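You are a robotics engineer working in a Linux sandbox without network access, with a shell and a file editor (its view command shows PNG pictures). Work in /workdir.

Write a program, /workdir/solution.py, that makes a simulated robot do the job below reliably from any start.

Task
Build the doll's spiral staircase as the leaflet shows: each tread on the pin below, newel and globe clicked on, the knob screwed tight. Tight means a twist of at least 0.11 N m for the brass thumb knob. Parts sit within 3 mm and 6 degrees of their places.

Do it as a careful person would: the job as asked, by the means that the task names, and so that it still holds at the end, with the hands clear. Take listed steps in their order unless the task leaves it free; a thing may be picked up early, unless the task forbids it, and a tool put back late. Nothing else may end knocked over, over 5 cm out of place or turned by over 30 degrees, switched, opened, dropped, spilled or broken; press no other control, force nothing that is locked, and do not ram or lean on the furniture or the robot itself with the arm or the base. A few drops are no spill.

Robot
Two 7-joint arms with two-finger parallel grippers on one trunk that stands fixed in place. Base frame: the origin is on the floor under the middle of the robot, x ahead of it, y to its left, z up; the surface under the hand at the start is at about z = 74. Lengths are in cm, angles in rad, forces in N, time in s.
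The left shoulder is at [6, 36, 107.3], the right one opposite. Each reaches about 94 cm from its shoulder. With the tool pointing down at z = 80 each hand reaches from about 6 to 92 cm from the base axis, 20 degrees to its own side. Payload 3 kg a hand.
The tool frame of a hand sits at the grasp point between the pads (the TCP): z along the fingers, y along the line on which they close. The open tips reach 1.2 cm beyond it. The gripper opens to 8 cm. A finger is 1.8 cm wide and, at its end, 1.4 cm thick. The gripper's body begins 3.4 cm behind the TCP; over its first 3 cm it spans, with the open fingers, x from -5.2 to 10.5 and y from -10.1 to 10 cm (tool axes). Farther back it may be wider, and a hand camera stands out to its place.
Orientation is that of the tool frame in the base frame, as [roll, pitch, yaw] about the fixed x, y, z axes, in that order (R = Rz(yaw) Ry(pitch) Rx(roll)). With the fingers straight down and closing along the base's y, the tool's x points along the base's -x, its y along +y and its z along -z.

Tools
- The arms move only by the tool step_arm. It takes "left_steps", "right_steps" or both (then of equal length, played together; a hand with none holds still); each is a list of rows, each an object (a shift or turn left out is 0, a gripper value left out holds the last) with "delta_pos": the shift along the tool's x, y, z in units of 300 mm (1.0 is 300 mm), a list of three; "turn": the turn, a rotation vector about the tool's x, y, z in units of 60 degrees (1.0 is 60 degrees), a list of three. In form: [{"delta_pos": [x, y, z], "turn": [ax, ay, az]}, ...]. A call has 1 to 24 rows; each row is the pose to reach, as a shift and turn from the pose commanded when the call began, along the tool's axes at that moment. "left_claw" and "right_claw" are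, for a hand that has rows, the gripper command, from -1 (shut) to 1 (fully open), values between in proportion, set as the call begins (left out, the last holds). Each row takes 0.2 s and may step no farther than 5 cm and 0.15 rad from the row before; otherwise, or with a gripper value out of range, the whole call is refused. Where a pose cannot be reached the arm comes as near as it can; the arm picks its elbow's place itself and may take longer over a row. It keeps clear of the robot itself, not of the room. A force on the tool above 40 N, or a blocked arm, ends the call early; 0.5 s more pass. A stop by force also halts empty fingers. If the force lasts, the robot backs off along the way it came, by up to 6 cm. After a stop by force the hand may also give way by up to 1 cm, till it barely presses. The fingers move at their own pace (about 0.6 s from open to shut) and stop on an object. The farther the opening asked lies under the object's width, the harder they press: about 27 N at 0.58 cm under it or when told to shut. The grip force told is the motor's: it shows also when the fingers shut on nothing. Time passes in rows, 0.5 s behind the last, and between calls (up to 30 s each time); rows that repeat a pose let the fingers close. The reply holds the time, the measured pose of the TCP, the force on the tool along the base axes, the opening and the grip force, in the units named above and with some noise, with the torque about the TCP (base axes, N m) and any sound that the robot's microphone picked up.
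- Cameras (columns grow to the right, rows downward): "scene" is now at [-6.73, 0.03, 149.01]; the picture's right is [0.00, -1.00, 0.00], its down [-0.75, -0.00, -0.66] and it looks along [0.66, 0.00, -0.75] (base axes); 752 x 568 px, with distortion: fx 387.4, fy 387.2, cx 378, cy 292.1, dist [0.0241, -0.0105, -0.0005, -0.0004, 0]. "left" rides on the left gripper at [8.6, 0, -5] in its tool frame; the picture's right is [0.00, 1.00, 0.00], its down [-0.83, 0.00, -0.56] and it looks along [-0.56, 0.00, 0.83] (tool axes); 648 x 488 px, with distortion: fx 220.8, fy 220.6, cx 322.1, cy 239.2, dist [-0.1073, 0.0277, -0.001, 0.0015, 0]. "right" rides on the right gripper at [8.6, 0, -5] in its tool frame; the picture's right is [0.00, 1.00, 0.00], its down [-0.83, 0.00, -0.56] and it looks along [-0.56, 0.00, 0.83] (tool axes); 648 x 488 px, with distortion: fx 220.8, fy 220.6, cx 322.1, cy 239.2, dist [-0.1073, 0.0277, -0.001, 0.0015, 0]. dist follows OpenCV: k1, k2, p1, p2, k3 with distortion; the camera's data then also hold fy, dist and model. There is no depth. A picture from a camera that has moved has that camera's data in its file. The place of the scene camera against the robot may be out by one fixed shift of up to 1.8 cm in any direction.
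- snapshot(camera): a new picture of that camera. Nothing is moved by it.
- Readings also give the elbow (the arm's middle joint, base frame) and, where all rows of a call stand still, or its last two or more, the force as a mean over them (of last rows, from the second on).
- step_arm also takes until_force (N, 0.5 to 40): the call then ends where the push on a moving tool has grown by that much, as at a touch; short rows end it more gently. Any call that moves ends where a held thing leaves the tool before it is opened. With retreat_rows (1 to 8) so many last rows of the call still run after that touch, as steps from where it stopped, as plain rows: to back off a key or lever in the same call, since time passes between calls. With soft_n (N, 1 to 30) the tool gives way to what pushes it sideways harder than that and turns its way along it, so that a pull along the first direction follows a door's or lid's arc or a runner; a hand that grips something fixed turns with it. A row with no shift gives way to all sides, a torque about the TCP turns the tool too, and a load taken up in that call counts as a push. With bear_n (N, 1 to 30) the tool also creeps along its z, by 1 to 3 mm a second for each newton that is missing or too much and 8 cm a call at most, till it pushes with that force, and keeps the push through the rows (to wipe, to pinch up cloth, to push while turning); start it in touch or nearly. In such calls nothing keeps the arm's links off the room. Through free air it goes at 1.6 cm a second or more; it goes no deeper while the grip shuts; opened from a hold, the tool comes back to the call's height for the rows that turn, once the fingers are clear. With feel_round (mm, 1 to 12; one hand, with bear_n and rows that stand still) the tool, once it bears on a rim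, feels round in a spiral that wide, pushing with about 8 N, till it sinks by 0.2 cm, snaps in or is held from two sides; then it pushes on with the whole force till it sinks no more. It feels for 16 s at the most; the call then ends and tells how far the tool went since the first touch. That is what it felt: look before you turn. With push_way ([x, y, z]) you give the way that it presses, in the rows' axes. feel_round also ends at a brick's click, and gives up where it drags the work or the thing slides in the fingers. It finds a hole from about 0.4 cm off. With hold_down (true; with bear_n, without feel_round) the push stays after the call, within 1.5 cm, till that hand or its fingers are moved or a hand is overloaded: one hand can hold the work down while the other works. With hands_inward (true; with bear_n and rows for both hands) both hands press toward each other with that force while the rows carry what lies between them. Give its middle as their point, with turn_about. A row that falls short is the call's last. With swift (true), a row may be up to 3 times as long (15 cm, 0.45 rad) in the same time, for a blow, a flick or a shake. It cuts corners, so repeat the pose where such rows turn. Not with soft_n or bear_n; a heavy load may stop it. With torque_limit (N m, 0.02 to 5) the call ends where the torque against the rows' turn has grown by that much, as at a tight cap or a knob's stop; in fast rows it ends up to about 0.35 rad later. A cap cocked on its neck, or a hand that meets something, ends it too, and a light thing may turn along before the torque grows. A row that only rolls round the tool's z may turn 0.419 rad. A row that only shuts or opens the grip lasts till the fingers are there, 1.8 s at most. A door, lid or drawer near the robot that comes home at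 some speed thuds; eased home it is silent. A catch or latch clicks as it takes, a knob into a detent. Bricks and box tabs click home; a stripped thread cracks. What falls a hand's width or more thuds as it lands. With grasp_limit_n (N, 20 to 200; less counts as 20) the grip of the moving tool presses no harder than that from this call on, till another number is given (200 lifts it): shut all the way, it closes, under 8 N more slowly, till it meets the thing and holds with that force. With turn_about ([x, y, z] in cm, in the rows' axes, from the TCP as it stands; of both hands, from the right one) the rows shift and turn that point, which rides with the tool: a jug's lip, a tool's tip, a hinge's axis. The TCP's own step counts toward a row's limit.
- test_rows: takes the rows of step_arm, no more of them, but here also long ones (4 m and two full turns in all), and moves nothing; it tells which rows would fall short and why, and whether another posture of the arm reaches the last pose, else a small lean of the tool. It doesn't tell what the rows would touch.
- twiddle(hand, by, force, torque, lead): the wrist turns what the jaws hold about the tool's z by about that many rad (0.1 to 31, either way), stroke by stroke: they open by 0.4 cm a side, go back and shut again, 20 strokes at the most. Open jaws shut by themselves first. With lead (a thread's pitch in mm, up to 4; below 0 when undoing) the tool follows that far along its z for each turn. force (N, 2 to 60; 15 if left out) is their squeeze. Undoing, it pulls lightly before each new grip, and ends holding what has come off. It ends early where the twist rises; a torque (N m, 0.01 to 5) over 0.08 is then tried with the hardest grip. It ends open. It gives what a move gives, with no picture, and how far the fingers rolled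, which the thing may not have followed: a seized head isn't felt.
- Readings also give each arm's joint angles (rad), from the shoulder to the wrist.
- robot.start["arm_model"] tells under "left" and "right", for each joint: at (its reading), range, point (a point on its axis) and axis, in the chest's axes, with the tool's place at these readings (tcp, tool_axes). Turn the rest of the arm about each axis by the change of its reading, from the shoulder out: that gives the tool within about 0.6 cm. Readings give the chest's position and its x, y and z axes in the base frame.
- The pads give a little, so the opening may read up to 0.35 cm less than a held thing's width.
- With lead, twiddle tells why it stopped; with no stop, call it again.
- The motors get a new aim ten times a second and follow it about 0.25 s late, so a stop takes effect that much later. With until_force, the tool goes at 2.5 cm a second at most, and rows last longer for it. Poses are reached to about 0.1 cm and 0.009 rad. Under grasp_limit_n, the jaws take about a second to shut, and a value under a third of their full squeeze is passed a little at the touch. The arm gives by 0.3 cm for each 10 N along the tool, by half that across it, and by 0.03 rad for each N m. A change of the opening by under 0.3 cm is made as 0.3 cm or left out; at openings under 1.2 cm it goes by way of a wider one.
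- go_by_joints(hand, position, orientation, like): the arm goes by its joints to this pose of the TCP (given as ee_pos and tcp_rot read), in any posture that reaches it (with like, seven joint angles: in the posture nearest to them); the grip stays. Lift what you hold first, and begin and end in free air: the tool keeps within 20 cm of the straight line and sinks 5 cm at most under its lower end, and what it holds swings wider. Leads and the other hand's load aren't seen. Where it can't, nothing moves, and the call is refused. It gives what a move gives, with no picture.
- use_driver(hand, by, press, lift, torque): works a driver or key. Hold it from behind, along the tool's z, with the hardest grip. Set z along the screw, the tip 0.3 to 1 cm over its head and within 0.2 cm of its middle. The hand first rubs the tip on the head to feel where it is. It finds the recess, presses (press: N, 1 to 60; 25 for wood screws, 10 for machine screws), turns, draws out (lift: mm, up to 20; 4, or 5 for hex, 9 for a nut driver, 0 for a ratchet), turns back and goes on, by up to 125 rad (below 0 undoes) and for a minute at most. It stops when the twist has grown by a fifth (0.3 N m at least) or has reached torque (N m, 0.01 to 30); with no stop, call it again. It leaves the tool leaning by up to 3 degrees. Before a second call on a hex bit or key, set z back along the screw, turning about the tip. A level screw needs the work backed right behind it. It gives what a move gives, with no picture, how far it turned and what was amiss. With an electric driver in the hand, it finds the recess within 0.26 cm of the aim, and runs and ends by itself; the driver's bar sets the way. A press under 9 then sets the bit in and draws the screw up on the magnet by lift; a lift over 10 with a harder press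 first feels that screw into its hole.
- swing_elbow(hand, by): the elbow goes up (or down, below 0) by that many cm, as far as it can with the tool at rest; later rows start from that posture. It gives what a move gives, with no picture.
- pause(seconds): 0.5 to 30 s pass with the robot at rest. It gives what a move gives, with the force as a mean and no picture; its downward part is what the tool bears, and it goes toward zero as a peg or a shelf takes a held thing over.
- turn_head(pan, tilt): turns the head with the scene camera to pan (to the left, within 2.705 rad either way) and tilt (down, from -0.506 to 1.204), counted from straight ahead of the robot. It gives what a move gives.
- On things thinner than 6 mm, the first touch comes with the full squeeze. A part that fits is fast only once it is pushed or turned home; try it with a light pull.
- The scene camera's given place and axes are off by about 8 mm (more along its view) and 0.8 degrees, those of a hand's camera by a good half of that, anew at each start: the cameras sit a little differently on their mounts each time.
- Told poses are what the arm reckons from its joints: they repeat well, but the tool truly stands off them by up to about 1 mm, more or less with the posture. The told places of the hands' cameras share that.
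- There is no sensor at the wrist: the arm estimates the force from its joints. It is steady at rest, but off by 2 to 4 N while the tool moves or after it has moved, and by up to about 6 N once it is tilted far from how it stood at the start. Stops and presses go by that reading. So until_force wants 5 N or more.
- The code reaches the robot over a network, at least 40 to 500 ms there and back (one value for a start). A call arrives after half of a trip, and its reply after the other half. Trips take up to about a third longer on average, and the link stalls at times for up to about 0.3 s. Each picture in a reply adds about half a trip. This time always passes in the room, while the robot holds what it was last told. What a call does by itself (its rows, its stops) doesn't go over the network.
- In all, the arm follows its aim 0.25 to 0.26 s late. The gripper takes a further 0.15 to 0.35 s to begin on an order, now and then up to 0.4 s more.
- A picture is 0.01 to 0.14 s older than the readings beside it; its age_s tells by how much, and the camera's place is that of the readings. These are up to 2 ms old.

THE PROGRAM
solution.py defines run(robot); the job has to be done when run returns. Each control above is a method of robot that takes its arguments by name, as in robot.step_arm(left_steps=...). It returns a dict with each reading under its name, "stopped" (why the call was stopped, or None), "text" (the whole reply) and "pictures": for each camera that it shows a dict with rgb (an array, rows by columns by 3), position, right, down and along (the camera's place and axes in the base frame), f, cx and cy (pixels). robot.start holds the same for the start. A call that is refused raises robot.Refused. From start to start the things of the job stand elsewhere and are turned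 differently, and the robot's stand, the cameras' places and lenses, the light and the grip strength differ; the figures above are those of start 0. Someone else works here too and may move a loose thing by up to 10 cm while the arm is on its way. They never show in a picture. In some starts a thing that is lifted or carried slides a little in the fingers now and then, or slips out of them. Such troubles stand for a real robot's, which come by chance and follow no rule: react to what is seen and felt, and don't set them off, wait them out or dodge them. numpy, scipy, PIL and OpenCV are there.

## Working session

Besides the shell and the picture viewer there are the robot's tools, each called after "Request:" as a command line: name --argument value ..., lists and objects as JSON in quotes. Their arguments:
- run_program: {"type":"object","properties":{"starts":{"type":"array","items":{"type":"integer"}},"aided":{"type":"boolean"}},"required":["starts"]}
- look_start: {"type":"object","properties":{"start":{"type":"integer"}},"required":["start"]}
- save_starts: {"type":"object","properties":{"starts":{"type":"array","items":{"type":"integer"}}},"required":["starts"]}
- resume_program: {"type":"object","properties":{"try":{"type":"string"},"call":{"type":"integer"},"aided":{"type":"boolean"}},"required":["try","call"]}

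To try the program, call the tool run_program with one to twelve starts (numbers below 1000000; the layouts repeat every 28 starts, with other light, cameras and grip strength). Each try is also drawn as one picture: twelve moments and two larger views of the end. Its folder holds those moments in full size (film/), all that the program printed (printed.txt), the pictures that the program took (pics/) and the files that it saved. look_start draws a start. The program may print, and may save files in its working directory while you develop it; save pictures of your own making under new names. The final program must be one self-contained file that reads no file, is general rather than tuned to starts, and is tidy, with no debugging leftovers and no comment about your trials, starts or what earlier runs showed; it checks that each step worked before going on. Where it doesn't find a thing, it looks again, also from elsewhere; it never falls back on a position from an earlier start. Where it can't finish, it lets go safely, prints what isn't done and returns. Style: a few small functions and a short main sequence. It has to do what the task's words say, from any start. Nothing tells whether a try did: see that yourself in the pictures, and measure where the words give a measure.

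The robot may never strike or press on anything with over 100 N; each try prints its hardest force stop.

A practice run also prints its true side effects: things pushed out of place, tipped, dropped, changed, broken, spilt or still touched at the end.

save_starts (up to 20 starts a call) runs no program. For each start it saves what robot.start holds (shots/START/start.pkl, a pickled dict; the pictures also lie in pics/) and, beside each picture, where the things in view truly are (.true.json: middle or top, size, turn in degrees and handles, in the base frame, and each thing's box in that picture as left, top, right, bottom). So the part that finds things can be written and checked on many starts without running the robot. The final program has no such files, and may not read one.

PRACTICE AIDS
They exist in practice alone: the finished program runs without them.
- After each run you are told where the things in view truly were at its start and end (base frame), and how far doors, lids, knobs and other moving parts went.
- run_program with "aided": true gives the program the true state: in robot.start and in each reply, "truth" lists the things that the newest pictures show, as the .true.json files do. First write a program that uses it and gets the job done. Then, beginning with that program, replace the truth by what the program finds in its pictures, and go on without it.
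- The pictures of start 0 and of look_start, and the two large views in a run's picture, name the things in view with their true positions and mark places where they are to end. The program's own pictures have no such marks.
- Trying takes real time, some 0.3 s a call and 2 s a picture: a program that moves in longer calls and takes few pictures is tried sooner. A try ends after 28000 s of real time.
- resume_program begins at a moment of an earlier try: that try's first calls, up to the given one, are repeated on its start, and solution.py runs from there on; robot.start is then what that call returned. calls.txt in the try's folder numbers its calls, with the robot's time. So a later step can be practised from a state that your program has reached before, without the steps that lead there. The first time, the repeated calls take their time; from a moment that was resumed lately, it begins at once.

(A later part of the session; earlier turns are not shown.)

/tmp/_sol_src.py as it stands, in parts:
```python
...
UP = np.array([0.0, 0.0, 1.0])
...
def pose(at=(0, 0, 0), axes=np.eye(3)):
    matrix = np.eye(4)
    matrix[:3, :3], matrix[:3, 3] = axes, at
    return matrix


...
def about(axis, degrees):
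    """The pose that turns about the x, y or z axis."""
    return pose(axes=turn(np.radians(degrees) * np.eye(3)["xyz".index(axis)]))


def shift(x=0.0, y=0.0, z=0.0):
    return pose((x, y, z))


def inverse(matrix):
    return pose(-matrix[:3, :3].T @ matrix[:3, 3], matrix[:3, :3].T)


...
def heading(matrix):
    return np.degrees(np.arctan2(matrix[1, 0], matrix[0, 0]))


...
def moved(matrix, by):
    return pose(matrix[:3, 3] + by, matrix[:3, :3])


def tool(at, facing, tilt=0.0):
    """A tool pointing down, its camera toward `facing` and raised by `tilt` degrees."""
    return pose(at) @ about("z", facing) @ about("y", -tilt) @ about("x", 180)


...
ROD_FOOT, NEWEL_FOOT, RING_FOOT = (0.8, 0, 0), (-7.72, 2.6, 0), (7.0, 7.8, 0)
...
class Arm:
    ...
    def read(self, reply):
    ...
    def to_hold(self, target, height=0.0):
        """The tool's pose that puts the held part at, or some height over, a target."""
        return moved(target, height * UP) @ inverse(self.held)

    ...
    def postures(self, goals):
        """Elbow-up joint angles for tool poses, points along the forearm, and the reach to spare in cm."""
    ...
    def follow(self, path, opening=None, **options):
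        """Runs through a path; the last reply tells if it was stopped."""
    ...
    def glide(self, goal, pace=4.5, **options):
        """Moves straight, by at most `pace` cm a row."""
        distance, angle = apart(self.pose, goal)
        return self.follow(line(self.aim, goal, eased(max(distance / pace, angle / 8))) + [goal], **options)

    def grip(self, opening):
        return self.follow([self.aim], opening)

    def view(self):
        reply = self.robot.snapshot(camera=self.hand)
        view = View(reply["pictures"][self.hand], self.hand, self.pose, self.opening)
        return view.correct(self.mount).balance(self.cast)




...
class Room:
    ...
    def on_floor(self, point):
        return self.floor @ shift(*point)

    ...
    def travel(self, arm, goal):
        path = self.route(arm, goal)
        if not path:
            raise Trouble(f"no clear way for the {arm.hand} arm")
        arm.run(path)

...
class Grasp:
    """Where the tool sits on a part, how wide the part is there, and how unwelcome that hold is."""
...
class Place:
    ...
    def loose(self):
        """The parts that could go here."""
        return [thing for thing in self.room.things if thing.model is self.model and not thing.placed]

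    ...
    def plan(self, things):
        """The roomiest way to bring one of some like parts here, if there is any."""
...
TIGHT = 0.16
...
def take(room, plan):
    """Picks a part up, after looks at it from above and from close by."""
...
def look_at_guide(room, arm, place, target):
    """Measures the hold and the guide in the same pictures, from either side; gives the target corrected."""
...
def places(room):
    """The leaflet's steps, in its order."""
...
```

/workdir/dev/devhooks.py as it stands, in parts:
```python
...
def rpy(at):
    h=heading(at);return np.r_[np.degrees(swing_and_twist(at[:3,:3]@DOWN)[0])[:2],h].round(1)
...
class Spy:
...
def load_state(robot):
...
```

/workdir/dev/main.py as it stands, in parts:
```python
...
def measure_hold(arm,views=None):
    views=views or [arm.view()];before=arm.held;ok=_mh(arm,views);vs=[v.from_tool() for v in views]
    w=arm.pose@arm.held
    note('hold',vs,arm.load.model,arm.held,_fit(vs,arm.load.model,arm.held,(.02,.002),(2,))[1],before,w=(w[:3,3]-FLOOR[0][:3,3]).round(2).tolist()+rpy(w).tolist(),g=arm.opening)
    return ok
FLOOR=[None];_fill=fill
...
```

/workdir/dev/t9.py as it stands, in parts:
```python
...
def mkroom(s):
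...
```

```bash
cd /workdir; cat src/p9_hands.py; cat dev/main.py dev/devhooks.py dev/build.py /tmp/x.py; cat /tmp/stop16.py; cat /tmp/h.py
```

```text
# ---------------------------------------------------------------- handling a part

# What to try where a part catches: shifts at the tip of its guide, turns at the pin of the tread below.
SHIFTS = [np.eye(4)] * 2 + [pose(at) for radius in (0.1, 0.2) for at in polar(radius, np.arange(0, 360, 90))]
TURNS = (0, 0, -1.5, 1.5, -3, 3)
# Ways in which a part may have turned between the pads.
SLIPS = [about(axis, sign * angle) for axis, angle in [("x", 0), ("z", 6), ("x", 6), ("y", 6), ("y", 14), ("y", 24),
                                                      ("y", 36), ("y", 50)] for sign in (1, -1)][1:]
TIGHT = 0.16


def refit(views, thing):
    """Updates the pose of a part at rest, which the last view must still show; gives the change."""
    tilt = 0.2 if lean(thing.pose) > 1 else FIXED if thing.model.round else 0.04
    at, _ = fit(views, thing.model, thing.pose, ((0.4, 0.4, 0.1), (tilt, tilt, max(tilt, 0.15 * (not thing.model.round)))))
    if fit(views[-1:], thing.model, at, (0.05, 0.01), (2,))[1] < GOOD_FIT:
        raise Trouble(f"the {thing.model.name} is not where it should be")
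    change, thing.pose = at @ inverse(thing.pose), at
    return change


def measure_hold(arm, views=None):
    """Updates the pose of the held part in the tool's frame, and tells if the pictures show it."""
    views, model = [view.from_tool(arm.held) for view in views or [arm.view()]], arm.load.model
    # One camera cannot tell how far off a small round part is; such a part is taken to slide along its axis.
    play = (0.01, 0.1, 0.4) if model.round else 0.45
    pivot = pose(model.middle, arm.held[:3, :3].T) if model.round else inverse(arm.held)
    found = [fit(views, model, np.eye(4), (play, 0.005), WIDE)]
    found += [fit(views, model, pivot @ slip @ inverse(pivot), (play, 0.15), WIDE) for slip in SLIPS]
    # The larger a turn in the fingers, the more clearly it has to show.
    change, quality = max(found, key=lambda entry: entry[1] - min(0.005 * apart(entry[0], np.eye(4))[1], 0.12))
    if quality > 0.2:
        arm.held = arm.held @ change
    return quality > 0.2


def side_look(room, arm, thing, facing):
    """A picture of a part from as nearly square to a direction as the hand can get."""
    for height, angle, side in itertools.product((6, 9), (90, 65, 115, 45), (1, -1)):
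        goal = tool(thing.middle + height * UP, facing + side * angle)
        route = np.min(room.margins(arm, [goal], arm.opening)) > 1 and room.route(arm, goal)
        if route:
            arm.run(route)
            return [arm.view()]
    return []


def take(room, plan):
    """Picks a part up, after looks at it from above and from close by."""
    arm, thing, grasp, start = plan.arm, plan.thing, plan.grasp, plan.start
    room.ready(arm)
    arm.wide = grasp.opening
    arm.grip(arm.wide)
    views = side_look(room, arm, thing, heading(start @ grasp.pose)) if thing.model.round else []
    for height in (LOOK_HEIGHT, 3.0):
        room.travel(arm, backed(start @ grasp.pose, height))
        views.append(arm.view())
        start = refit(views, thing) @ start
    if arm.glide(start @ grasp.pose, 0.6, until_force=9)["stopped"]:
        raise Trouble(f"the fingers met something on the way to the {thing.model.name}")
    held = inverse(arm.pose) @ start
    arm.grip(0)
    if not max(grasp.width - 0.6, EMPTY) < arm.opening < grasp.width + 0.4:
        raise Trouble(f"the fingers missed the {thing.model.name}")
    arm.load, arm.held = thing, held
    lift(room, arm)


def lift(room, arm):
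    """Raises the held part off whatever it stands or is threaded on."""
    arm.glide(moved(arm.pose, max(3.0, room.threaded(arm.pose @ arm.held) + 1.5) * UP), 0.8, until_force=15)


def let_go(arm):
    """Opens the fingers, draws them back and finds where the part has come to rest."""
    thing, start, views = arm.load, arm.pose, []
    thing.pose, arm.load = start @ arm.held, None
    arm.grip(arm.wide)
    for height in (3.0, LOOK_HEIGHT):
        arm.glide(backed(start, height), 1.0)
        views.append(arm.view())
    return views


def look_at_guide(room, arm, place, target):
    """Measures the hold and the guide in the same pictures, from either side; gives the target corrected."""
    views = []
    for side in (-1, 1):
        offsets = ([polar(3, side * angle, place.rise + 0.8) for angle in (90, 45, 135)] if place.model.round else
                   [polar(3.7, 22 + side * angle, place.rise - 1.5) for angle in (54, 90, 120)])
        stands = [arm.to_hold(target @ pose(offset)) for offset in offsets]
        gaps, spare = room.margins(arm, stands, arm.opening)
        for stand in list(itertools.compress(stands, (gaps > 0.5) & (spare > 0.5)))[:1]:
            room.travel(arm, stand)
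            views.append(arm.view())
    if not views:
        room.travel(arm, arm.to_hold(target, place.rise + 3))
        views.append(arm.view())
    if not measure_hold(arm, views):
        raise Trouble(f"the {place.model.name} does not show in the fingers")
    guide = place.guide
    at, quality = fit(views, guide.model, guide.pose, ((0.3, 0.3, 0.05) if len(views) > 1 else 0.05, FIXED))
    return moved(target, (at - guide.pose)[:3, 3] * [1, 1, 0] * (quality > GOOD_FIT))


def lower(arm, target, top, bottom, nudges):
    """Lowers the held part from one height over its target to another; where it catches, tries beside that."""
    for nudge in nudges:
        if not arm.glide(arm.to_hold(target @ nudge, top), 0.6, until_force=8)["stopped"]:
            arm.glide(arm.to_hold(target @ nudge, bottom - 0.15), 0.25, until_force=6)
        measure_hold(arm)
        if (arm.pose @ arm.held)[2, 3] < target[2, 3] + bottom + 0.33:
            return
        arm.glide(moved(arm.pose, 1.2 * UP), 0.6)
        measure_hold(arm)
    raise Trouble(f"the {arm.load.model.name} does not go down into its place")


def pin_bearing(room, place):
    """How far round from a tread's seat the pin below stands, since each tread tips a little in its play."""
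    stairs = [thing.pose for thing in room.things if thing.placed and thing.model is TREAD]
    if not stairs or place.model.round:
        return 0.0
    x, y, _ = (inverse(place.pose) @ max(stairs, key=lambda at: at[2, 3]))[:3, :3] @ (BOSS + RISE * UP)
    return np.clip(np.degrees(np.arctan2(y, x)), -3, 3)


def click(arm):
    """Pushes the held part straight down until it snaps on."""
    for force in (15, 26, 30):
        if "snap" not in arm.heard:
            arm.follow([arm.pose] * 8, bear_n=force, push_way=(-arm.pose[2, :3]).tolist())
    if "snap" not in arm.heard:
        raise Trouble(f"the {arm.load.model.name} does not click on")


def put(room, plan):
    """Brings the held part down its guide into its place and leaves it there."""
    arm, thing, place = plan.arm, plan.thing, plan.place
    target = look_at_guide(room, arm, place, plan.target)
    way = [arm.to_hold(target, height) for height in np.linspace(0, place.rise + 0.5, 8)]
    if np.min(room.margins(arm, way, arm.wide, with_load=False)) < 0.1:
        raise Trouble(f"the {thing.model.name} sits too far askew in the fingers")
    room.travel(arm, arm.to_hold(target, place.rise + 1.2))
    arm.heard = ""
    lower(arm, target, place.rise + 0.5, place.rise - 1.7 if place.rise > 2.5 else 0, SHIFTS)
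    if place.rise > 2.5:
        bearing = pin_bearing(room, place)
        lower(arm, target, 1.3, 0, [about("z", bearing + angle) for angle in TURNS])
        arm.glide(arm.to_hold(target), 0.25, until_force=6)
    if place.model in CLICKING:
        click(arm)
        place.clicked = True
    views = let_go(arm)
    thing.pose = moved(target, max((thing.pose - target)[2, 3], 0) * UP)
    refit(views, thing)


def set_down(room, arm, targets):
    """Stands the held part at the first of some targets on the mat that the hand can get to."""
    for target in targets:
        route = np.min(room.margins(arm, [arm.to_hold(target, 0.5)], arm.wide, with_load=False)) > 0.2 and \
            room.route(arm, arm.to_hold(target, 2.0))
        if route:
            arm.run(route)
            measure_hold(arm)
            arm.glide(arm.to_hold(target, -0.3), 0.25, until_force=6)
            thing, views = arm.load, let_go(arm)
            thing.pose = target
            refit(views, thing)
            return
    raise Trouble(f"no room to set the {arm.load.model.name} down")


def screw_tight(room, knob):
    """Turns the knob down its thread until the twist has risen to the tight mark."""
    grasp = Grasp("waist", shift(z=0.85), 0, 0.7, 2.42, 0)
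    knob.pose = pose(room.on_floor(ROD_FOOT)[:3, 3] * [1, 1, 0] + knob.pose[2, 3] * UP)
    arm, (_, at) = max(((arm, ease(room, arm, knob, grasp, knob.pose)) for arm in room.arms), key=lambda entry: entry[1][0])
    room.ready(arm)
    arm.grip(grasp.opening)
    room.travel(arm, moved(at @ grasp.pose, 3 * UP))
    at = refit([arm.view()], knob) @ at
    arm.glide(at @ grasp.pose, 0.6, until_force=9)
    for _ in range(3):
        reply = arm.read(room.robot.twiddle(hand=arm.hand, by=25, torque=TIGHT, lead=1.0))
        print(reply["text"])
    arm.glide(moved(arm.pose, 5 * UP), 1.0)


# ---------------------------------------------------------------- the job

def places(room):
    """The leaflet's steps, in its order."""
    ring, pin, rod = (room.on_floor(foot) for foot in (RING_FOOT, NEWEL_FOOT, ROD_FOOT))
    tip = Thing(ROD_TIP, rod @ shift(z=ROD_LENGTH))
    yield Place(room, TOPIARY, ring, Thing(RING, ring), lambda grasp: abs(grasp.tilt) <= 75)
    yield Place(room, NEWEL, pin, Thing(PIN, pin), lambda grasp: abs(grasp.tilt) <= 30)
    yield Place(room, GLOBE, pin @ shift(z=6.3), Thing(NEWEL, pin), lambda grasp: abs(grasp.tilt) <= 30)
    for step, model in enumerate([TREAD] * 11 + [LANDING]):
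        seat = rod @ shift(z=RISE * step) @ about("z", 180 + STEP_TURN * step)
        yield Place(room, model, seat, tip, lambda grasp: grasp.kind == "rail")
    yield Place(room, COLLAR, rod @ shift(z=12 * RISE), tip)
    yield Place(room, KNOB, rod @ shift(z=12 * RISE + 2), tip, lambda grasp: abs(grasp.tilt) <= 45)


def free_hand(room, arm):
    """Gets a hand empty and clear, setting down what it still holds."""
    with contextlib.suppress(Trouble):
        arm.follow([arm.pose])
        if arm.load:
            lift(room, arm)
            set_down(room, arm, standing_places(room, arm.load.model, 12))
    if arm.load:
        arm.glide(moved(arm.pose, (TABLE_Z - arm.pose[2, 3]) * UP), 0.5, until_force=6)
        let_go(arm)
    if room.margins(arm, [arm.pose], arm.opening)[0][0] < 1:
        arm.grip(max(arm.opening, arm.wide))
        arm.glide(backed(arm.pose, 5), 1.0)


def fill(room, place):
    """Does one step of the leaflet, starting afresh from a look round whenever something goes wrong."""
    in_doubt = False
    for _ in range(12):
        try:
            if in_doubt:
                for arm in room.arms:
                    free_hand(room, arm)
                take_stock(room, place)
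                in_doubt = False
            for thing in filter(place.holds, place.loose()):
                thing.placed = True
                return thing
            plan = choose(room, place)
            take(room, plan)
            if plan.place is place:
                put(room, plan)
            else:
                set_down(room, plan.arm, [plan.target, *standing_places(room, place.model, 12)])
        except Trouble as trouble:
            print(f"{trouble}; looking again")
            in_doubt = True
    raise Trouble(f"the {place.model.name} could not be put in its place")
QUIET|={'spot_pads'}
_choose=choose
def choose(room,place):
    t=time.time();p=_choose(room,place)
    print(f'PLAN c{room.robot.calls} {place.model.name} z{place.pose[2,3]-room.floor[2,3]:.1f} {"" if p.place is place else "STOPOVER "+p.thing.model.name+" "}{p.arm.hand} {p.grasp.kind} {p.grasp.tilt} score {p.score:.2f} from {p.thing.pose[:3,3].round(1)} lean {lean(p.thing.pose):.0f} ({time.time()-t:.0f}s)')
    return p
_stock=take_stock
def take_stock(room,*a,**k):
    _stock(room,*a,**k)
    print('STOCK c%d'%room.robot.calls,'lacks',[m.name for m in KIT if room.lacks(m)],' '.join(f'{t.model.name[:3]}{t.middle.round(1).tolist()}'+(f'L{lean(t.pose):.0f}' if lean(t.pose)>3 else '') for t in room.things if not t.placed))
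def run(robot):
    robot=Spy(robot);room,more=load_state(robot)
    if not room:
        room=Room(robot);get_bearings(room);save_state(room);print('floor',room.floor[:3,3],heading(room.floor))
    room.finished=[Thing(p.model,p.pose) for p in places(room)]
    done=sum(t.placed for t in room.things);thing=([t for t in room.things if t.model is KNOB]+[None])[0]
    for place in list(places(room))[done:STOP_AFTER]:
        thing=fill(room,place);save_state(room)
    if STOP_AFTER>17: screw_tight(room,thing)
    for arm in room.arms: room.park(arm)
STOP_AFTER=99
QUIET|={'best_of','<listcomp>'}
_cal=calibrate
def calibrate(views,z):
    r=_cal(views,z);pickle.dump(([_dump(v) for v in views],r),open('views.pkl','wb'));return r
QUIET|={'measure_hold'}
_mh=measure_hold
def measure_hold(arm,views=None):
    views=views or [arm.view()];before=arm.held;ok=_mh(arm,views);vs=[v.from_tool() for v in views]
    w=arm.pose@arm.held
    note('hold',vs,arm.load.model,arm.held,_fit(vs,arm.load.model,arm.held,(.02,.002),(2,))[1],before,w=(w[:3,3]-FLOOR[0][:3,3]).round(2).tolist()+rpy(w).tolist(),g=arm.opening)
    return ok
FLOOR=[None];_fill=fill
def fill(room,place): FLOOR[0]=room.floor;return _fill(room,place)
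import pickle,time,os,inspect
np.set_printoptions(precision=3,suppress=True,linewidth=200)
NOTE=[0];SPY=[None];SAVED=set()
_bal=View.balance
def _balance(self,cast): self.cast=cast;return _bal(self,cast)
View.balance=_balance
_vinit=View.__init__
def _init(self,*a,**k):
    _vinit(self,*a,**k);self.key=SPY[0].calls if SPY[0] else 0
View.__init__=_init
def _dump(v): return dict(key=v.key,hand=v.hand,tool=v.tool,opening=v.opening,focus=v.focus,centre=v.centre,dist=v.dist,camera=v.camera,told=v.told,cast=v.cast)
def rpy(at):
    h=heading(at);return np.r_[np.degrees(swing_and_twist(at[:3,:3]@DOWN)[0])[:2],h].round(1)
def note(tag,views,model,at,quality,guess=None,**more):
    NOTE[0]+=1
    pickle.dump(dict(tag=tag,views=[_dump(v) for v in views],model=model.name,at=at,quality=quality,guess=guess,**more),open(f'note{NOTE[0]:03d}.pkl','wb'))
    d='' if guess is None else f'd {(at[:3,3]-guess[:3,3]).round(2)} {np.degrees(turn_vector(at[:3,:3]@guess[:3,:3].T)).round(1)}'
    print(f'[{NOTE[0]}] c{SPY[0].calls} {tag} {model.name} '+('' if tag=='hold' else f'at {at[:3,3].round(2)} {rpy(at)} ')+f'{d} q {quality:.2f}',*[f'{k} {v}' for k,v in more.items()])
_fit=fit
def fit(views,model,guess,*a,**k):
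    at,q=_fit(views,model,guess,*a,**k)
    if len(views)<=4 and a[1:]!=((2,),) and inspect.stack(0)[1].function not in QUIET: note(inspect.stack(0)[1].function,views,model,at,q,guess)
    return at,q
QUIET={'setup','confirm','best_fit'}
_tinit=Trouble.__init__
def _trouble(self,*a): _tinit(self,*a);print('   TROUBLE c%d'%SPY[0].calls,*a)
Trouble.__init__=_trouble
class Spy:
    def __init__(s,robot): s._r=robot;s.start=robot.start;s.Refused=robot.Refused;s.calls=0;s.time=robot.start.get('time_s');s.truth={};s.last=None;SPY[0]=s
    def __getattr__(s,name):
        f=getattr(s._r,name)
        def g(**k):
            s.calls+=1;r=f(**k);s.time=r.get('time_s',s.time);s.last=r
            for t in r.get('truth') or []: s.truth[(t['name'],tuple(t['centre']))]=t
            if 'left_joint angles' in r: open('joints.txt','a').write(repr([s.calls]+[[r[h+k] for k in ('_ee_pos','_tcp_rot','_joint angles','_force')] for h in HANDS])+'\n')
            if r.get('stopped'): print('   STOP',s.calls,name,r['stopped'][:24] if 'as much as was asked' in r['stopped'] else r['stopped'][:200])
            snd=[l for l in r['text'].split('\n') if 'sound' in l.lower() or 'heard' in l.lower()]
            if snd: print('   SOUND',s.calls,snd)
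            return r
        return g
MODELS={m.name:m for m in (TREAD,LANDING,NEWEL,GLOBE,TOPIARY,COLLAR,KNOB)}
def state_key(r): return '%.1f_%.0f'%(r['time_s'],r['left_ee_pos'][1])
def save_state(room,**more):
    r=room.robot;r.readings=r.pause(seconds=0.5)
    st=dict(floor=room.floor,arms=[(a.mount,a.cast) for a in room.arms],things=[(t.model.name,t.pose,t.placed) for t in room.things],calls=r.calls,model=r.start['arm_model'],more=more,note=NOTE[0])
    os.makedirs('/workdir/states',exist_ok=True)
    pickle.dump(st,open('/workdir/states/%s.pkl'%state_key(r.readings),'wb'));pickle.dump(st,open('state%03d.pkl'%r.calls,'wb'));print('STATE call',r.calls,'time',r.time)
def load_state(robot):
    t=robot.start['time_s'];f='/workdir/states/%s.pkl'%state_key(robot.start)
    if t==0 or not os.path.exists(f): return None,None
    st=pickle.load(open(f,'rb'));robot.start=dict(robot.start,arm_model=st['model']);robot.calls=st['calls'];NOTE[0]=st['note']
    room=Room(robot);room.floor=st['floor']
    for a,(m,c) in zip(room.arms,st['arms']): a.mount,a.cast=m,c
    room.things=[Thing(MODELS[n],p,pl) for n,p,pl in st['things']]
    return room,st['more']
import glob,sys
def source(*extra):
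    s=''.join(open(f).read() for f in sorted(glob.glob('/workdir/src/p*.py')))
    for e in extra: s+='\n\n'+open(e if e.startswith('/') else '/workdir/dev/'+e).read()
    return s
if __name__=='__main__':
    s=source(*sys.argv[1:]).rstrip()+'\n';compile(s,'solution','exec')
    open('/workdir/solution.py','w').write(s)
def tk(robot):
    robot.snapshot(camera='scene')
    print('   truth',[t for t in robot.last.get('truth') or [] if 'knob' in t['name']])
def run(robot):
    robot=Spy(robot);room,more=load_state(robot);FLOOR[0]=room.floor
    place=list(places(room))[-1];plan=place.plan(place.loose());arm=plan.arm;print(arm.hand,plan.grasp.tilt,plan.score)
    take(room,plan)
    target=look_at_guide(room,arm,place,plan.target)
    room.travel(arm,arm.to_hold(target,place.rise+1.2))
    for dx in (0.0,0.3,0.15,0.0001):
        arm.glide(arm.to_hold(target@shift(x=dx),place.rise+.5),.6)
        arm.glide(arm.to_hold(target@shift(x=dx),-.15),.25,until_force=6);measure_hold(arm);print(arm.pose[:3,3],arm.force)
        if dx<.1: tk(robot)
        if dx!=0.0001: arm.glide(moved(arm.pose,1.2*UP),.6);measure_hold(arm)
    for by in (6.28,12.5,25,25):
        r=arm.read(robot.twiddle(hand=arm.hand,by=by,torque=TIGHT,lead=1.0)) if arm.load is None or not setattr(arm,'load',None) else None
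        print([l for l in r['text'].split('\n') if not l.startswith(('left_','right_','chest','head '))],{k:v for k,v in r.items() if k.startswith(arm.hand) and 'joint' not in k});tk(robot)
    arm.glide(moved(arm.pose,5*UP),1.0);arm.view()
STOP_AFTER=16
import sys;sys.path.insert(0,'/workdir/dev')
from notes import *
class A: pass
def replay(run,ns):
    arm=A();arm.held=None
    for n in ns:
        N=load(run,n)
        if N['tag']!='hold': continue
        if arm.held is None: arm.held=h0=N['guess'];arm.load=Thing(ALL[N['model']],None)
        ok=measure_hold(arm,N['views']);d=inverse(h0)@arm.held;m=arm.load.model
        q=fit(N['views'],m,arm.held,(.02,.002),(2,))[1]
        print(run,n,N['model'],d[:3,3].round(2),np.degrees(turn_vector(d[:3,:3])).round(1),round(q,2),' was',(inverse(h0)@N['at'])[:3,3].round(2),np.degrees(turn_vector((inverse(h0)@N['at'])[:3,:3])).round(1),round(N['quality'],2))
        ims.append(overlay(N['views'][-1],m,arm.held,320,pad=12))
ims=[]
for a in sys.argv[1:]:
    run,lo,hi=a.split(':');replay(run,range(int(lo),int(hi)+1))
mont(ims[:18],6)
```

```bash
cd /workdir; python dev/build.py devhooks.py main.py /tmp/x.py && echo ok
```

```text
ok
```

Request:
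resume_program --try "018_start0" --call 51 --aided true

```text
start 0: the program ran to its end; ended at 334 s after 47 calls; force stops 0; side effects: none; picture: runs/025_start0/film.png
truly, at the start (base frame, cm): stair tread middle [48.5, 18.1, 78.7], turned -17.0 degrees; stair tread middle [62.2, -34.1, 78.7], turned -79.0 degrees; stair tread middle [49.1, 31.5, 78.7], turned -83.0 degrees; stair tread middle [48.8, -27.2, 78.7], turned 23.0 degrees; stair tread middle [59.2, 20.9, 78.7], turned -105.0 degrees; stair tread middle [58.3, -14.0, 78.7], turned -63.0 degrees; stair tread middle [58.6, 40.5, 78.7], turned 178.0 degrees; stair tread middle [44.2, -38.3, 78.5], turned 64.0 degrees; stair tread middle [68.8, 18.2, 78.7], turned 16.0 degrees; stair tread middle [69.3, -14.6, 78.7], turned 71.0 degrees; stair tread middle [70.9, 32.4, 78.7], turned 60.0 degrees; wide landing middle [71.6, -33.2, 78.7], turned -109.0 degrees; wooden collar middle [53.3, 4.2, 75.9], turned -150.0 degrees; tiny bay topiary middle [59.3, -24.0, 77.4], turned -22.0 degrees; brass thumb knob middle [59.1, 33.1, 76.2], turned 56.0 degrees; newel post middle [48.8, 1.4, 78.4], turned -90.0 degrees
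truly, at the end (base frame, cm): stair tread middle [48.5, 18.1, 78.7], turned -17.0 degrees; stair tread middle [62.2, -34.1, 78.7], turned -79.0 degrees; stair tread middle [49.1, 31.5, 78.7], turned -83.0 degrees; stair tread middle [48.8, -27.2, 78.7], turned 23.0 degrees; stair tread middle [59.2, 20.9, 78.7], turned -105.0 degrees; stair tread middle [58.3, -14.0, 78.7], turned -63.0 degrees; stair tread middle [58.6, 40.5, 78.7], turned 178.0 degrees; stair tread middle [44.2, -38.4, 78.5], turned 65.0 degrees; stair tread middle [68.8, 18.2, 78.7], turned 16.0 degrees; stair tread middle [69.3, -14.6, 78.7], turned 71.0 degrees; stair tread middle [70.9, 32.4, 78.7], turned 60.0 degrees; wide landing middle [71.6, -33.2, 78.7], turned -109.0 degrees; wooden collar middle [53.3, 4.2, 75.9], turned -150.0 degrees; tiny bay topiary middle [59.3, -24.0, 77.4], turned -22.0 degrees; brass thumb knob middle [66.2, 2.0, 99.0], turned 167.0 degrees; newel post middle [48.8, 1.4, 78.4], turned -90.0 degrees
d [-0.    0.01 -0.01] [-0. -0.  0.] q 0.42 w [0.79, 0.06, 22.13, 0.3, -0.2, 29.8] g 2.38
[ 66.3    2.05 100.5 ] [ 2.2 -0.4  0.8]
   truth [{'name': 'brass thumb knob', 'centre': [66.2, 2.0, 99.6], 'size': [2.5, 2.5, 2.6], 'yaw': 17.0, 'tilt': 0, 'foot_top_z': [98.3, 100.9]}]
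['time_s: 178.8', 'fingers rolled: 6.283', 'strokes: 4'] {'left_ee_pos': [66.25, 2.03, 100.46], 'left_tcp_rot': [3.126, 0.037, 0.543], 'left_force': [0.4, -0.6, -0.2], 'left_mean force': [0.43, -0.46, -0.15], 'left_wrist_torque': [0.01, 0.22, -0.15], 'left_grip_width': 3.79, 'left_grasp_force': 0.1, 'left_elbow': [28.79, 30.5, 129.99]}
   truth [{'name': 'brass thumb knob', 'centre': [66.2, 2.0, 99.5], 'size': [2.5, 2.5, 2.6], 'yaw': 19.0, 'tilt': 0, 'foot_top_z': [98.2, 100.8]}]
['time_s: 230.0', 'fingers rolled: 12.497', 'strokes: 6'] {'left_ee_pos': [66.28, 2.04, 100.45], 'left_tcp_rot': [3.133, 0.04, 0.602], 'left_force': [3.6, -0.2, -1.5], 'left_mean force': [3.58, -0.25, -1.49], 'left_wrist_torque': [0.09, 0.44, -0.03], 'left_grip_width': 3.78, 'left_grasp_force': 0.1, 'left_elbow': [28.49, 29.9, 130.21]}
   truth [{'name': 'brass thumb knob', 'centre': [66.2, 2.0, 99.3], 'size': [2.5, 2.5, 2.6], 'yaw': 25.0, 'tilt': 0, 'foot_top_z': [98.0, 100.6]}]
   STOP 93 twiddle the grip shut on nothing
['time_s: 303.9', 'fingers rolled: 16.424', 'strokes: 7', 'stopped: the grip shut on nothing'] {'left_ee_pos': [66.34, 2.1, 101.17], 'left_tcp_rot': [3.133, 0.035, 0.531], 'left_force': [0.1, -0.9, -0.7], 'left_mean force': [0.63, -0.98, 0.58], 'left_wrist_torque': [0.01, 0.1, -0.08], 'left_grip_width': 0.39, 'left_grasp_force': 26.4, 'left_elbow': [28.28, 29.81, 130.31]}
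   truth [{'name': 'brass thumb knob', 'centre': [66.2, 2.0, 99.0], 'size': [2.5, 2.5, 2.6], 'yaw': 168.0, 'tilt': 0, 'foot_top_z': [97.7, 100.3]}]
   STOP 95 twiddle the grip shut on nothing
['time_s: 333.0', 'fingers rolled: 1.1', 'strokes: 2', 'stopped: the grip shut on nothing'] {'left_ee_pos': [66.29, 2.04, 101.32], 'left_tcp_rot': [-3.118, 0.028, 1.328], 'left_force': [2.4, 0.7, -0.1], 'left_mean force': [2.44, 0.63, -0.14], 'left_wrist_torque': [0.16, 0.41, 0.09], 'left_grip_width': 0.29, 'left_grasp_force': 27.2, 'left_elbow': [27.6, 28.52, 130.61]}
   truth [{'name': 'brass thumb knob', 'centre': [66.2, 2.0, 99.0], 'size': [2.5, 2.5, 2.6], 'yaw': 167.0, 'tilt': 0, 'foot_top_z': [97.7, 100.3]}]
   STOP 97 step_arm stopped in row 3 (left hand): the held thing left the tool; the commanded pose is now the measured one
```

```bash
cd /workdir; cat runs/025_start0/printed.txt | cut -c1-260; cat runs/025_start0/calls.txt | tail -50 | cut -c1-200
```

```text
left 0 2.2824814473277932
[1] c57 refit knob at [59.17 33.11 75.05] [-0.  -0.   9.9] d [0.05 0.02 0.1 ] [ 0. -0. -0.] q 0.42
[2] c59 refit knob at [59.16 33.12 75.09] [ 0.  -0.   9.9] d [-0.01  0.01  0.04] [ 0. -0. -0.] q 0.40
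[3] c67 hold knob d [ 0.19  0.12 -0.07] [-2.4  8.3 -0. ] q 0.51 w [-0.44, 2.62, 23.1, 2.1, -8.0, 30.0] g 2.38
[4] c67 look_at_guide rod tip at [66.25  2.   98.68] [-0. -0.  0.] d [-0.02  0.02 -0.02] [-0. -0.  0.] q 0.80
   STOP 70 step_arm stopped in row 7 (left h
[5] c71 hold knob d [-0.18 -0.09 -0.02] [ 2.6 -7.7  0. ] q 0.59 w [0.6, -0.0, 22.47, -1.5, 8.1, 30.1] g 2.38
[ 66.36   2.05 100.8 ] [2.3 1.4 0.1]
   truth [{'name': 'brass thumb knob', 'centre': [66.2, 2.0, 99.9], 'size': [2.5, 2.5, 2.6], 'yaw': 17.0, 'tilt': 9, 'foot_top_z': [98.5, 101.4]}]
[6] c74 hold knob d [ 0.   -0.04 -0.02] [1.  0.1 1.1] q 0.61 w [0.58, 0.05, 23.65, -0.6, 8.3, 28.9] g 2.38
   STOP 76 step_arm stopped in row 7 (left h
[7] c77 hold knob d [0.02 0.03 0.03] [-0.6  1.1 -0.1] q 0.50 w [1.09, 0.19, 22.38, -0.2, -1.3, 29.8] g 2.38
[ 66.55   2.21 100.75] [ 2.1 -0.6 -0.5]
[8] c79 hold knob d [-0.    0.   -0.02] [-0.  0.  0.] q 0.43 w [1.06, 0.2, 23.58, -0.2, -1.3, 29.8] g 2.38
   STOP 81 step_arm stopped in row 7 (left h
[9] c82 hold knob d [ 0.   -0.02 -0.  ] [-0. -0.  0.] q 0.44 w [0.92, 0.07, 22.37, 0.2, 0.2, 30.3] g 2.38
[ 66.44   2.06 100.72] [-0.2 -0.2  1.6]
[10] c84 hold knob d [ 0.   -0.    0.03] [-0.  0.  0.] q 0.48 w [0.88, 0.07, 23.52, 0.2, 0.2, 30.3] g 2.38
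   STOP 86 step_arm stopped in row 7 (left h
[11] c87 hold knob d [-0.    0.01 -0.01] [-0. -0.  0.] q 0.42 w [0.79, 0.06, 22.13, 0.3, -0.2, 29.8] g 2.38
[ 66.3    2.05 100.5 ] [ 2.2 -0.4  0.8]
   truth [{'name': 'brass thumb knob', 'centre': [66.2, 2.0, 99.6], 'size': [2.5, 2.5, 2.6], 'yaw': 17.0, 'tilt': 0, 'foot_top_z': [98.3, 100.9]}]
['time_s: 178.8', 'fingers rolled: 6.283', 'strokes: 4'] {'left_ee_pos': [66.25, 2.03, 100.46], 'left_tcp_rot': [3.126, 0.037, 0.543], 'left_force': [0.4, -0.6, -0.2], 'left_mean force': [0.43, -0.46, -0.15], 'left_wrist_torque': [0.01, 0.22, -0.15], 'left_gri
   truth [{'name': 'brass thumb knob', 'centre': [66.2, 2.0, 99.5], 'size': [2.5, 2.5, 2.6], 'yaw': 19.0, 'tilt': 0, 'foot_top_z': [98.2, 100.8]}]
['time_s: 230.0', 'fingers rolled: 12.497', 'strokes: 6'] {'left_ee_pos': [66.28, 2.04, 100.45], 'left_tcp_rot': [3.133, 0.04, 0.602], 'left_force': [3.6, -0.2, -1.5], 'left_mean force': [3.58, -0.25, -1.49], 'left_wrist_torque': [0.09, 0.44, -0.03], 'left_gri
   truth [{'name': 'brass thumb knob', 'centre': [66.2, 2.0, 99.3], 'size': [2.5, 2.5, 2.6], 'yaw': 25.0, 'tilt': 0, 'foot_top_z': [98.0, 100.6]}]
   STOP 93 twiddle the grip shut on nothing
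['time_s: 303.9', 'fingers rolled: 16.424', 'strokes: 7', 'stopped: the grip shut on nothing'] {'left_ee_pos': [66.34, 2.1, 101.17], 'left_tcp_rot': [3.133, 0.035, 0.531], 'left_force': [0.1, -0.9, -0.7], 'left_mean force': [0.63, -0.98, 0.58], 'left_wrist_tor
   truth [{'name': 'brass thumb knob', 'centre': [66.2, 2.0, 99.0], 'size': [2.5, 2.5, 2.6], 'yaw': 168.0, 'tilt': 0, 'foot_top_z': [97.7, 100.3]}]
   STOP 95 twiddle the grip shut on nothing
['time_s: 333.0', 'fingers rolled: 1.1', 'strokes: 2', 'stopped: the grip shut on nothing'] {'left_ee_pos': [66.29, 2.04, 101.32], 'left_tcp_rot': [-3.118, 0.028, 1.328], 'left_force': [2.4, 0.7, -0.1], 'left_mean force': [2.44, 0.63, -0.14], 'left_wrist_torqu
   truth [{'name': 'brass thumb knob', 'centre': [66.2, 2.0, 99.0], 'size': [2.5, 2.5, 2.6], 'yaw': 167.0, 'tilt': 0, 'foot_top_z': [97.7, 100.3]}]
   STOP 97 step_arm stopped in row 3 (left hand): the held thing left the tool; the commanded pose is now the measured one
49 67.1 s step_arm
50 67.2 s snapshot
51 92.6 s pause
52 97.4 s step_arm
53 98.6 s step_arm
54 102.0 s step_arm
55 102.1 s snapshot
56 106.8 s step_arm
57 106.8 s snapshot
58 108.3 s step_arm
59 108.4 s snapshot
60 111.1 s step_arm
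61 112.2 s step_arm
62 114.6 s step_arm
63 120.6 s step_arm
64 121.3 s step_arm
65 121.4 s snapshot
66 124.4 s step_arm
67 124.5 s snapshot
68 128.1 s step_arm
69 129.6 s step_arm
70 131.4 s step_arm
71 131.5 s snapshot
72 131.8 s snapshot
73 133.7 s step_arm
74 133.7 s snapshot
75 135.6 s step_arm
76 137.6 s step_arm
77 137.6 s snapshot
78 139.7 s step_arm
79 139.7 s snapshot
80 141.6 s step_arm
81 143.6 s step_arm
82 143.6 s snapshot
83 145.6 s step_arm
84 145.7 s snapshot
85 147.5 s step_arm
86 149.6 s step_arm
87 149.6 s snapshot
88 149.9 s snapshot
89 178.8 s twiddle
90 178.8 s snapshot
91 230.0 s twiddle
92 230.1 s snapshot
93 303.9 s twiddle
94 303.9 s snapshot
95 333.0 s twiddle
96 333.1 s snapshot
97 334.1 s step_arm
98 334.1 s snapshot
```

View /workdir/runs/025_start0/film.png

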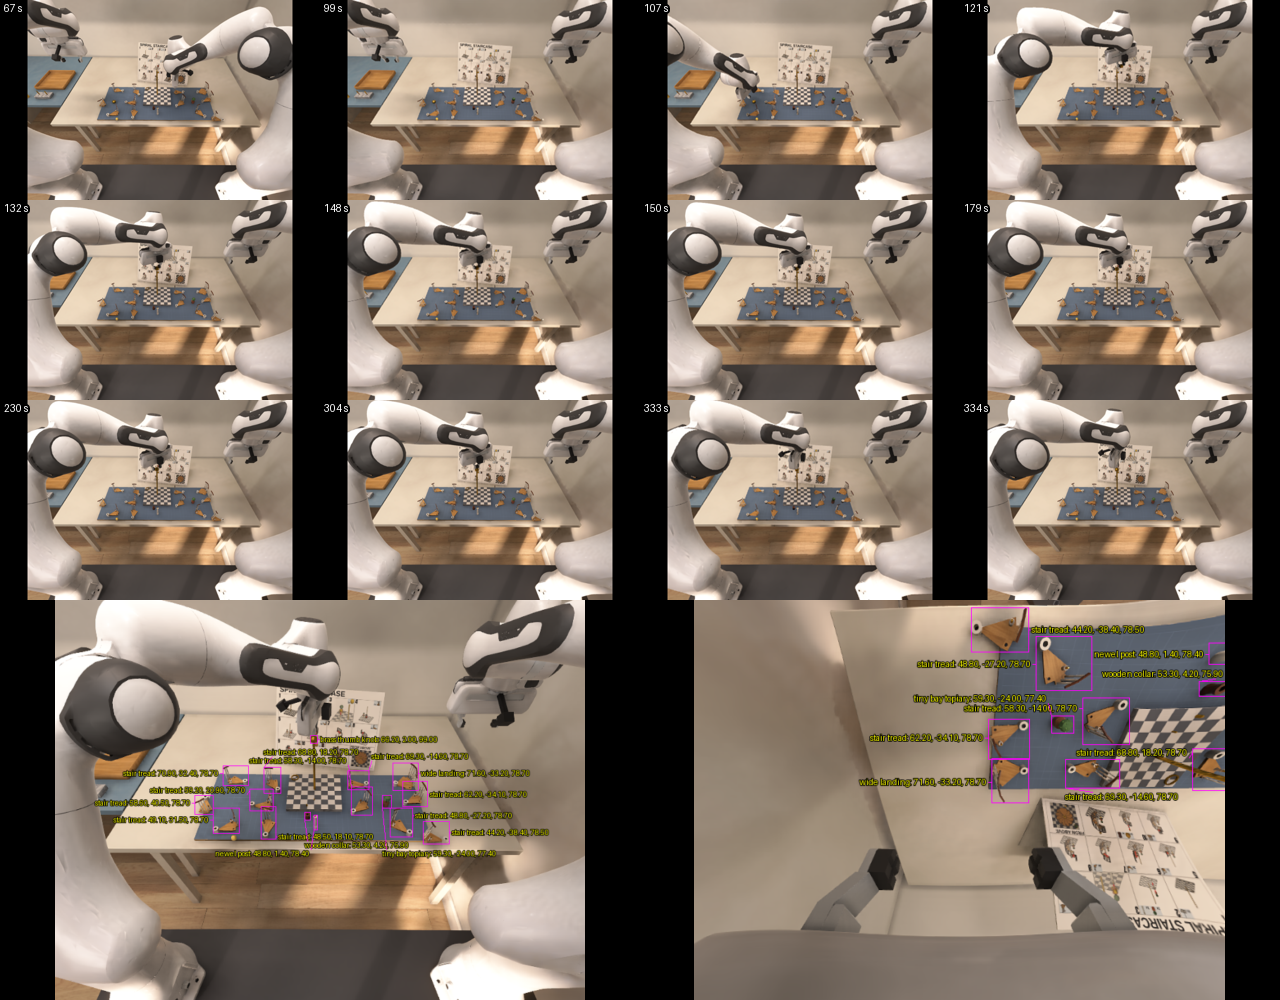

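```bash
cd /workdir; cat dev/t9.py; cat dev/st.py; cat dev/sol.py; ls runs/025_start0/pics | head -20; ls runs/025_start0/pics | wc -l; ls -la --time-style=full-iso runs/025_start0 | head -30
```

```text
import sys;sys.path.insert(0,'/workdir/dev')
from data import *
class R: pass
def mkroom(s):
    r=R();r.start=pickle.load(open(f'/workdir/shots/{s}/start.pkl','rb'));room=Room(r)
    T={}
    for f in glob.glob(f'/workdir/shots/{s}/pics/*.true.json'):
        for t in json.load(open(f))['things']: T[(t['name'],tuple(t['centre']))]=t
    T=[t for t in T.values() if t['name'] in MODELS]
    c=spot_floor(View(r.start['pictures']['scene']),74)[1][:3,3]
    room.floor=shift(55.4+5*round((c[0]-55.4)/5),7+5*round((c[1]-7)/5),76.3)
    room.things=[Thing(MODELS[t['name']],true_pose(t)) for t in T]
    for t in room.things: t.pose[2,3]=room.level(t.cloud[t.model.cloud[:,2]<.1]).max()
    for a in room.arms:a.pose=room.parking(a)
    return room
def show(p): return f'{p.score:.1f}{p.arm.hand[0]}{p.grasp.tilt}'+('h' if p.grasp.kind=='hub' else '') if p else 'NONE'
def do(room,place,name):
    if not place.loose(): room.things.append(Thing(place.model,place.pose,True));return ''
    o=name+':'
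    for _ in range(6):
        try: p=choose(room,place)
        except Trouble:
            t=place.loose()[0];t.pose=place.pose;t.placed=True;return o+'NONE'
        p.thing.pose=p.target
        if p.place is place: p.thing.placed=True;return o+show(p)
        o+='('+p.thing.model.name[:3]+show(p)+')'
    return o+'LOOP'
if __name__=='__main__':
  for s in map(int,sys.argv[1:]):
    room=mkroom(s);t0=time.time();out=[];room.finished=[Thing(p.model,p.pose) for p in places(room)]
    for n,place in zip('top new glo 0 1 2 3 4 5 6 7 8 9 10 11 col knob'.split(),places(room)): out.append(do(room,place,n))
    print(s,room.floor[:2,3],' '.join(out),round(time.time()-t0),flush=True)
import sys;sys.path.insert(0,'/workdir/dev')
from notes import *
NAMES={m.name:m for m in KIT}
class R: pass
def state(run,call=None):
    fs=sorted(glob.glob(rundir(run)+'/state*.pkl'));f=fs[-1] if call is None else rundir(run)+'/state%03d.pkl'%call if call>=0 else fs[0]
    st=pickle.load(open(f,'rb'));r=R();r.start=dict(pickle.load(open('/workdir/shots/0/start.pkl','rb')),arm_model=st['model']);room=Room(r);room.floor=st['floor']
    for a,(m,c) in zip(room.arms,st['arms']): a.mount,a.cast=m,c;a.pose=room.parking(a)
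    room.things=[Thing(NAMES[n],p,pl) for n,p,pl in st['things']]
    room.finished=[Thing(p.model,p.pose) for p in places(room)]
    return room
def show(p): return f'{p.score:.1f}{p.arm.hand[0]}{p.grasp.tilt}'+('h' if p.grasp.kind=='hub' else '') if p else 'NONE'
from build import source
open('/tmp/_sol_src.py','w').write(source())
exec(compile(source(),'/tmp/_sol_src.py','exec'))
import pickle,json,time,glob,sys
from mont import mont
np.set_printoptions(precision=3,suppress=True,linewidth=170)
069_left.json
069_left.png
072_left.json
072_left.png
074_left.json
074_left.png
082_left.json
082_left.png
084_left.json
084_left.png
089_left.json
089_left.png
090_scene.json
090_scene.png
092_left.json
092_left.png
095_left.json
095_left.png
098_left.json
098_left.png
38
total 1448
drwxr-xr-x  4 agent agent    4096 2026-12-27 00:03:27.369175403 +0000 .
drwxr-xr-x 33 agent agent    4096 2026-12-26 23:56:57.077161138 +0000 ..
-rw-r--r--  1 agent agent    1886 1970-01-01 00:00:00.000000000 +0000 calls.txt
drwxr-xr-x  2 agent agent    4096 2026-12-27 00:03:27.345175402 +0000 film
-rw-r--r--  1 agent agent 1319778 1970-01-01 00:00:00.000000000 +0000 film.png
-rw-r--r--  1 agent agent    6814 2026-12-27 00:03:07.197983798 +0000 joints.txt
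-rw-r--r--  1 agent agent    2068 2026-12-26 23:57:34.967301080 +0000 note001.pkl
-rw-r--r--  1 agent agent    2715 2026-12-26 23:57:37.703126317 +0000 note002.pkl
-rw-r--r--  1 agent agent    2108 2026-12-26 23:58:03.732282875 +0000 note003.pkl
-rw-r--r--  1 agent agent    2079 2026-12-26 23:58:03.749163574 +0000 note004.pkl
-rw-r--r--  1 agent agent    1426 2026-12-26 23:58:15.456448687 +0000 note005.pkl
-rw-r--r--  1 agent agent    1426 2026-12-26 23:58:22.186108446 +0000 note006.pkl
-rw-r--r--  1 agent agent    1426 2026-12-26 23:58:29.103017003 +0000 note007.pkl
-rw-r--r--  1 agent agent    1426 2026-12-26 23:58:34.451520264 +0000 note008.pkl
-rw-r--r--  1 agent agent    1426 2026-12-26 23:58:42.044315432 +0000 note009.pkl
-rw-r--r--  1 agent agent    1426 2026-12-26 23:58:46.829054387 +0000 note010.pkl
-rw-r--r--  1 agent agent    1426 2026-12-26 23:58:55.463201482 +0000 note011.pkl
drwxr-xr-x  2 agent agent    4096 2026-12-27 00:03:08.513576749 +0000 pics
-rw-r--r--  1 agent agent    4054 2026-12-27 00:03:07.197983798 +0000 printed.txt
-rw-r--r--  1 agent agent   78709 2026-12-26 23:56:57.084474028 +0000 solution.py
```

```bash
cd /workdir; cat > /tmp/k.py <<'E'
import sys;sys.path.insert(0,'/workdir/dev')
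from t9 import *
for s in range(28):
    room=mkroom(s);o=[]
    for arm in room.arms:
        T=[room.on_floor(ROD_FOOT)@tool((0,0,z),f) for z in (23.4,27) for f in range(0,360,30)]
        j,l,sp=arm.postures(T);o.append(sp.reshape(2,-1).max(1).round(1))
    print(s,room.floor[:2,3],o)
print(room.arms[0].limits)
E
OMP_NUM_THREADS=1 python /tmp/k.py
```

```text
0 [65.4  2. ] [array([10.2,  9.3]), array([8.1, 7.3])]
1 [60.4  2. ] [array([14.4, 13.5]), array([12.2, 11.4])]
2 [65.4  7. ] [array([12.4, 11.5]), array([5.4, 4.6])]
3 [55.4  7. ] [array([13.4, 14. ]), array([13.1, 12.2])]
4 [70.4 -8. ] [array([0.8, 0.1]), array([8.4, 7.6])]
5 [70.4  2. ] [array([5.9, 5.1]), array([4. , 3.2])]
6 [ 65.4 -13. ] [array([1.8, 1.1]), array([14.8, 13.9])]
7 [75.4  2. ] [array([1.5, 0.7]), array([-1.6, -4.9])]
8 [60.4 -3. ] [array([11.7, 10.8]), array([14.9, 13.9])]
9 [55.4 -8. ] [array([12.5, 11.6]), array([13.1, 13.7])]
10 [60.4  2. ] [array([14.3, 13.4]), array([12.3, 11.4])]
11 [70.4 -8. ] [array([0.8, 0.1]), array([8.4, 7.6])]
12 [75.4 -8. ] [array([-13.8, -16.1]), array([3.9, 3.1])]
13 [75.4  2. ] [array([1.5, 0.7]), array([-1.5, -4.9])]
14 [75.4 -3. ] [array([-3.8, -7. ]), array([1.9, 1.1])]
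15 [65.4  2. ] [array([10.2,  9.3]), array([8.2, 7.3])]
16 [65.4 -8. ] [array([4.8, 4. ]), array([12.9, 12. ])]
17 [75.4 -8. ] [array([-13.7, -16. ]), array([3.9, 3.1])]
18 [70.4 -8. ] [array([0.8, 0.1]), array([8.4, 7.6])]
19 [65.4  2. ] [array([10.1,  9.3]), array([8.2, 7.3])]
20 [ 75.4 -13. ] [array([-22.8, -24.9]), array([5.5, 4.7])]
21 [75.4 -8. ] [array([-13.8, -16.1]), array([3.9, 3.1])]
22 [70.4  7. ] [array([8. , 7.1]), array([1.4, 0.6])]
23 [55.4  2. ] [array([15. , 15.6]), array([16.2, 15.2])]
24 [75.4 -3. ] [array([-3.8, -6.9]), array([1.9, 1.2])]
25 [70.4 -3. ] [array([3.5, 2.7]), array([6.3, 5.5])]
26 [65.4  2. ] [array([10.2,  9.3]), array([8.2, 7.3])]
27 [55.4  7. ] [array([13.4, 14. ]), array([13.1, 12.2])]
[[-2.862  2.862]
 [-1.728  1.728]
 [-2.862  2.862]
 [ 0.105  3.037]
 [-2.862  2.862]
 [-0.576  3.124]
 [-3.648  2.077]]
```

```bash
cd /workdir; cat > /tmp/x.py <<'E'
def tk(robot):
    robot.snapshot(camera='scene')
    print('   truth',[(t['centre'],t['yaw'],t['tilt'],t['foot_top_z']) for t in robot.last.get('truth') or [] if 'knob' in t['name']])
def say(arm,r): print([l for l in r['text'].split('\n') if not l.startswith(('left_','right_','chest','head '))],[k for k in r if not k.startswith(('left','right','chest','head'))],arm.pose[:3,3],rpy(arm.pose@about('x',180)),arm.force,arm.opening,arm.joints[6])
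def run(robot):
    robot=Spy(robot);room,more=load_state(robot);FLOOR[0]=room.floor
    place=list(places(room))[-1];place.grasps=[Grasp("waist",shift(z=.85),0,.55,2.42,0)];plan=place.plan(place.loose());arm=plan.arm;print(arm.hand,plan.grasp.tilt,plan.score)
    take(room,plan)
    target=look_at_guide(room,arm,place,plan.target)
    room.travel(arm,arm.to_hold(target,place.rise+1.2))
    for dx in (0.3,0.0):
        arm.glide(arm.to_hold(target@shift(x=dx),place.rise+.5),.6)
        arm.glide(arm.to_hold(target@shift(x=dx),-.15),.25,until_force=6);measure_hold(arm);print(arm.pose[:3,3],arm.force)
        say(arm,arm.follow([arm.pose]*2,bear_n=8,feel_round=4));measure_hold(arm);tk(robot)
        if dx: arm.glide(moved(arm.pose,1.2*UP),.6);measure_hold(arm)
    p=arm.pose
    for k in (1,2):
        c=arm.pose@arm.held
        say(arm,arm.follow([c@about('z',-a)@inverse(arm.held) for a in range(10,61,10)]));tk(robot);p=arm.pose
        say(arm,arm.glide(moved(p,.6*UP),.15,until_force=7));measure_hold(arm);tk(robot)
        arm.glide(p,.2,until_force=6)
    arm.load=None;arm.grip(3.8);tk(robot)
    z=arm.pose[2,3]-.15
    for k in range(6):
        at=tool([*target[:2,3],z-.25*k],heading(arm.pose));arm.glide(at,.5)
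        r=arm.read(robot.twiddle(hand=arm.hand,by=14,torque=TIGHT,lead=1.0));say(arm,r);tk(robot)
        if r['stopped']: print(r['stopped']);break
    arm.glide(moved(arm.pose,5*UP),1.0);arm.view()
E
python dev/build.py devhooks.py main.py /tmp/x.py && echo ok
```

```text
ok
```

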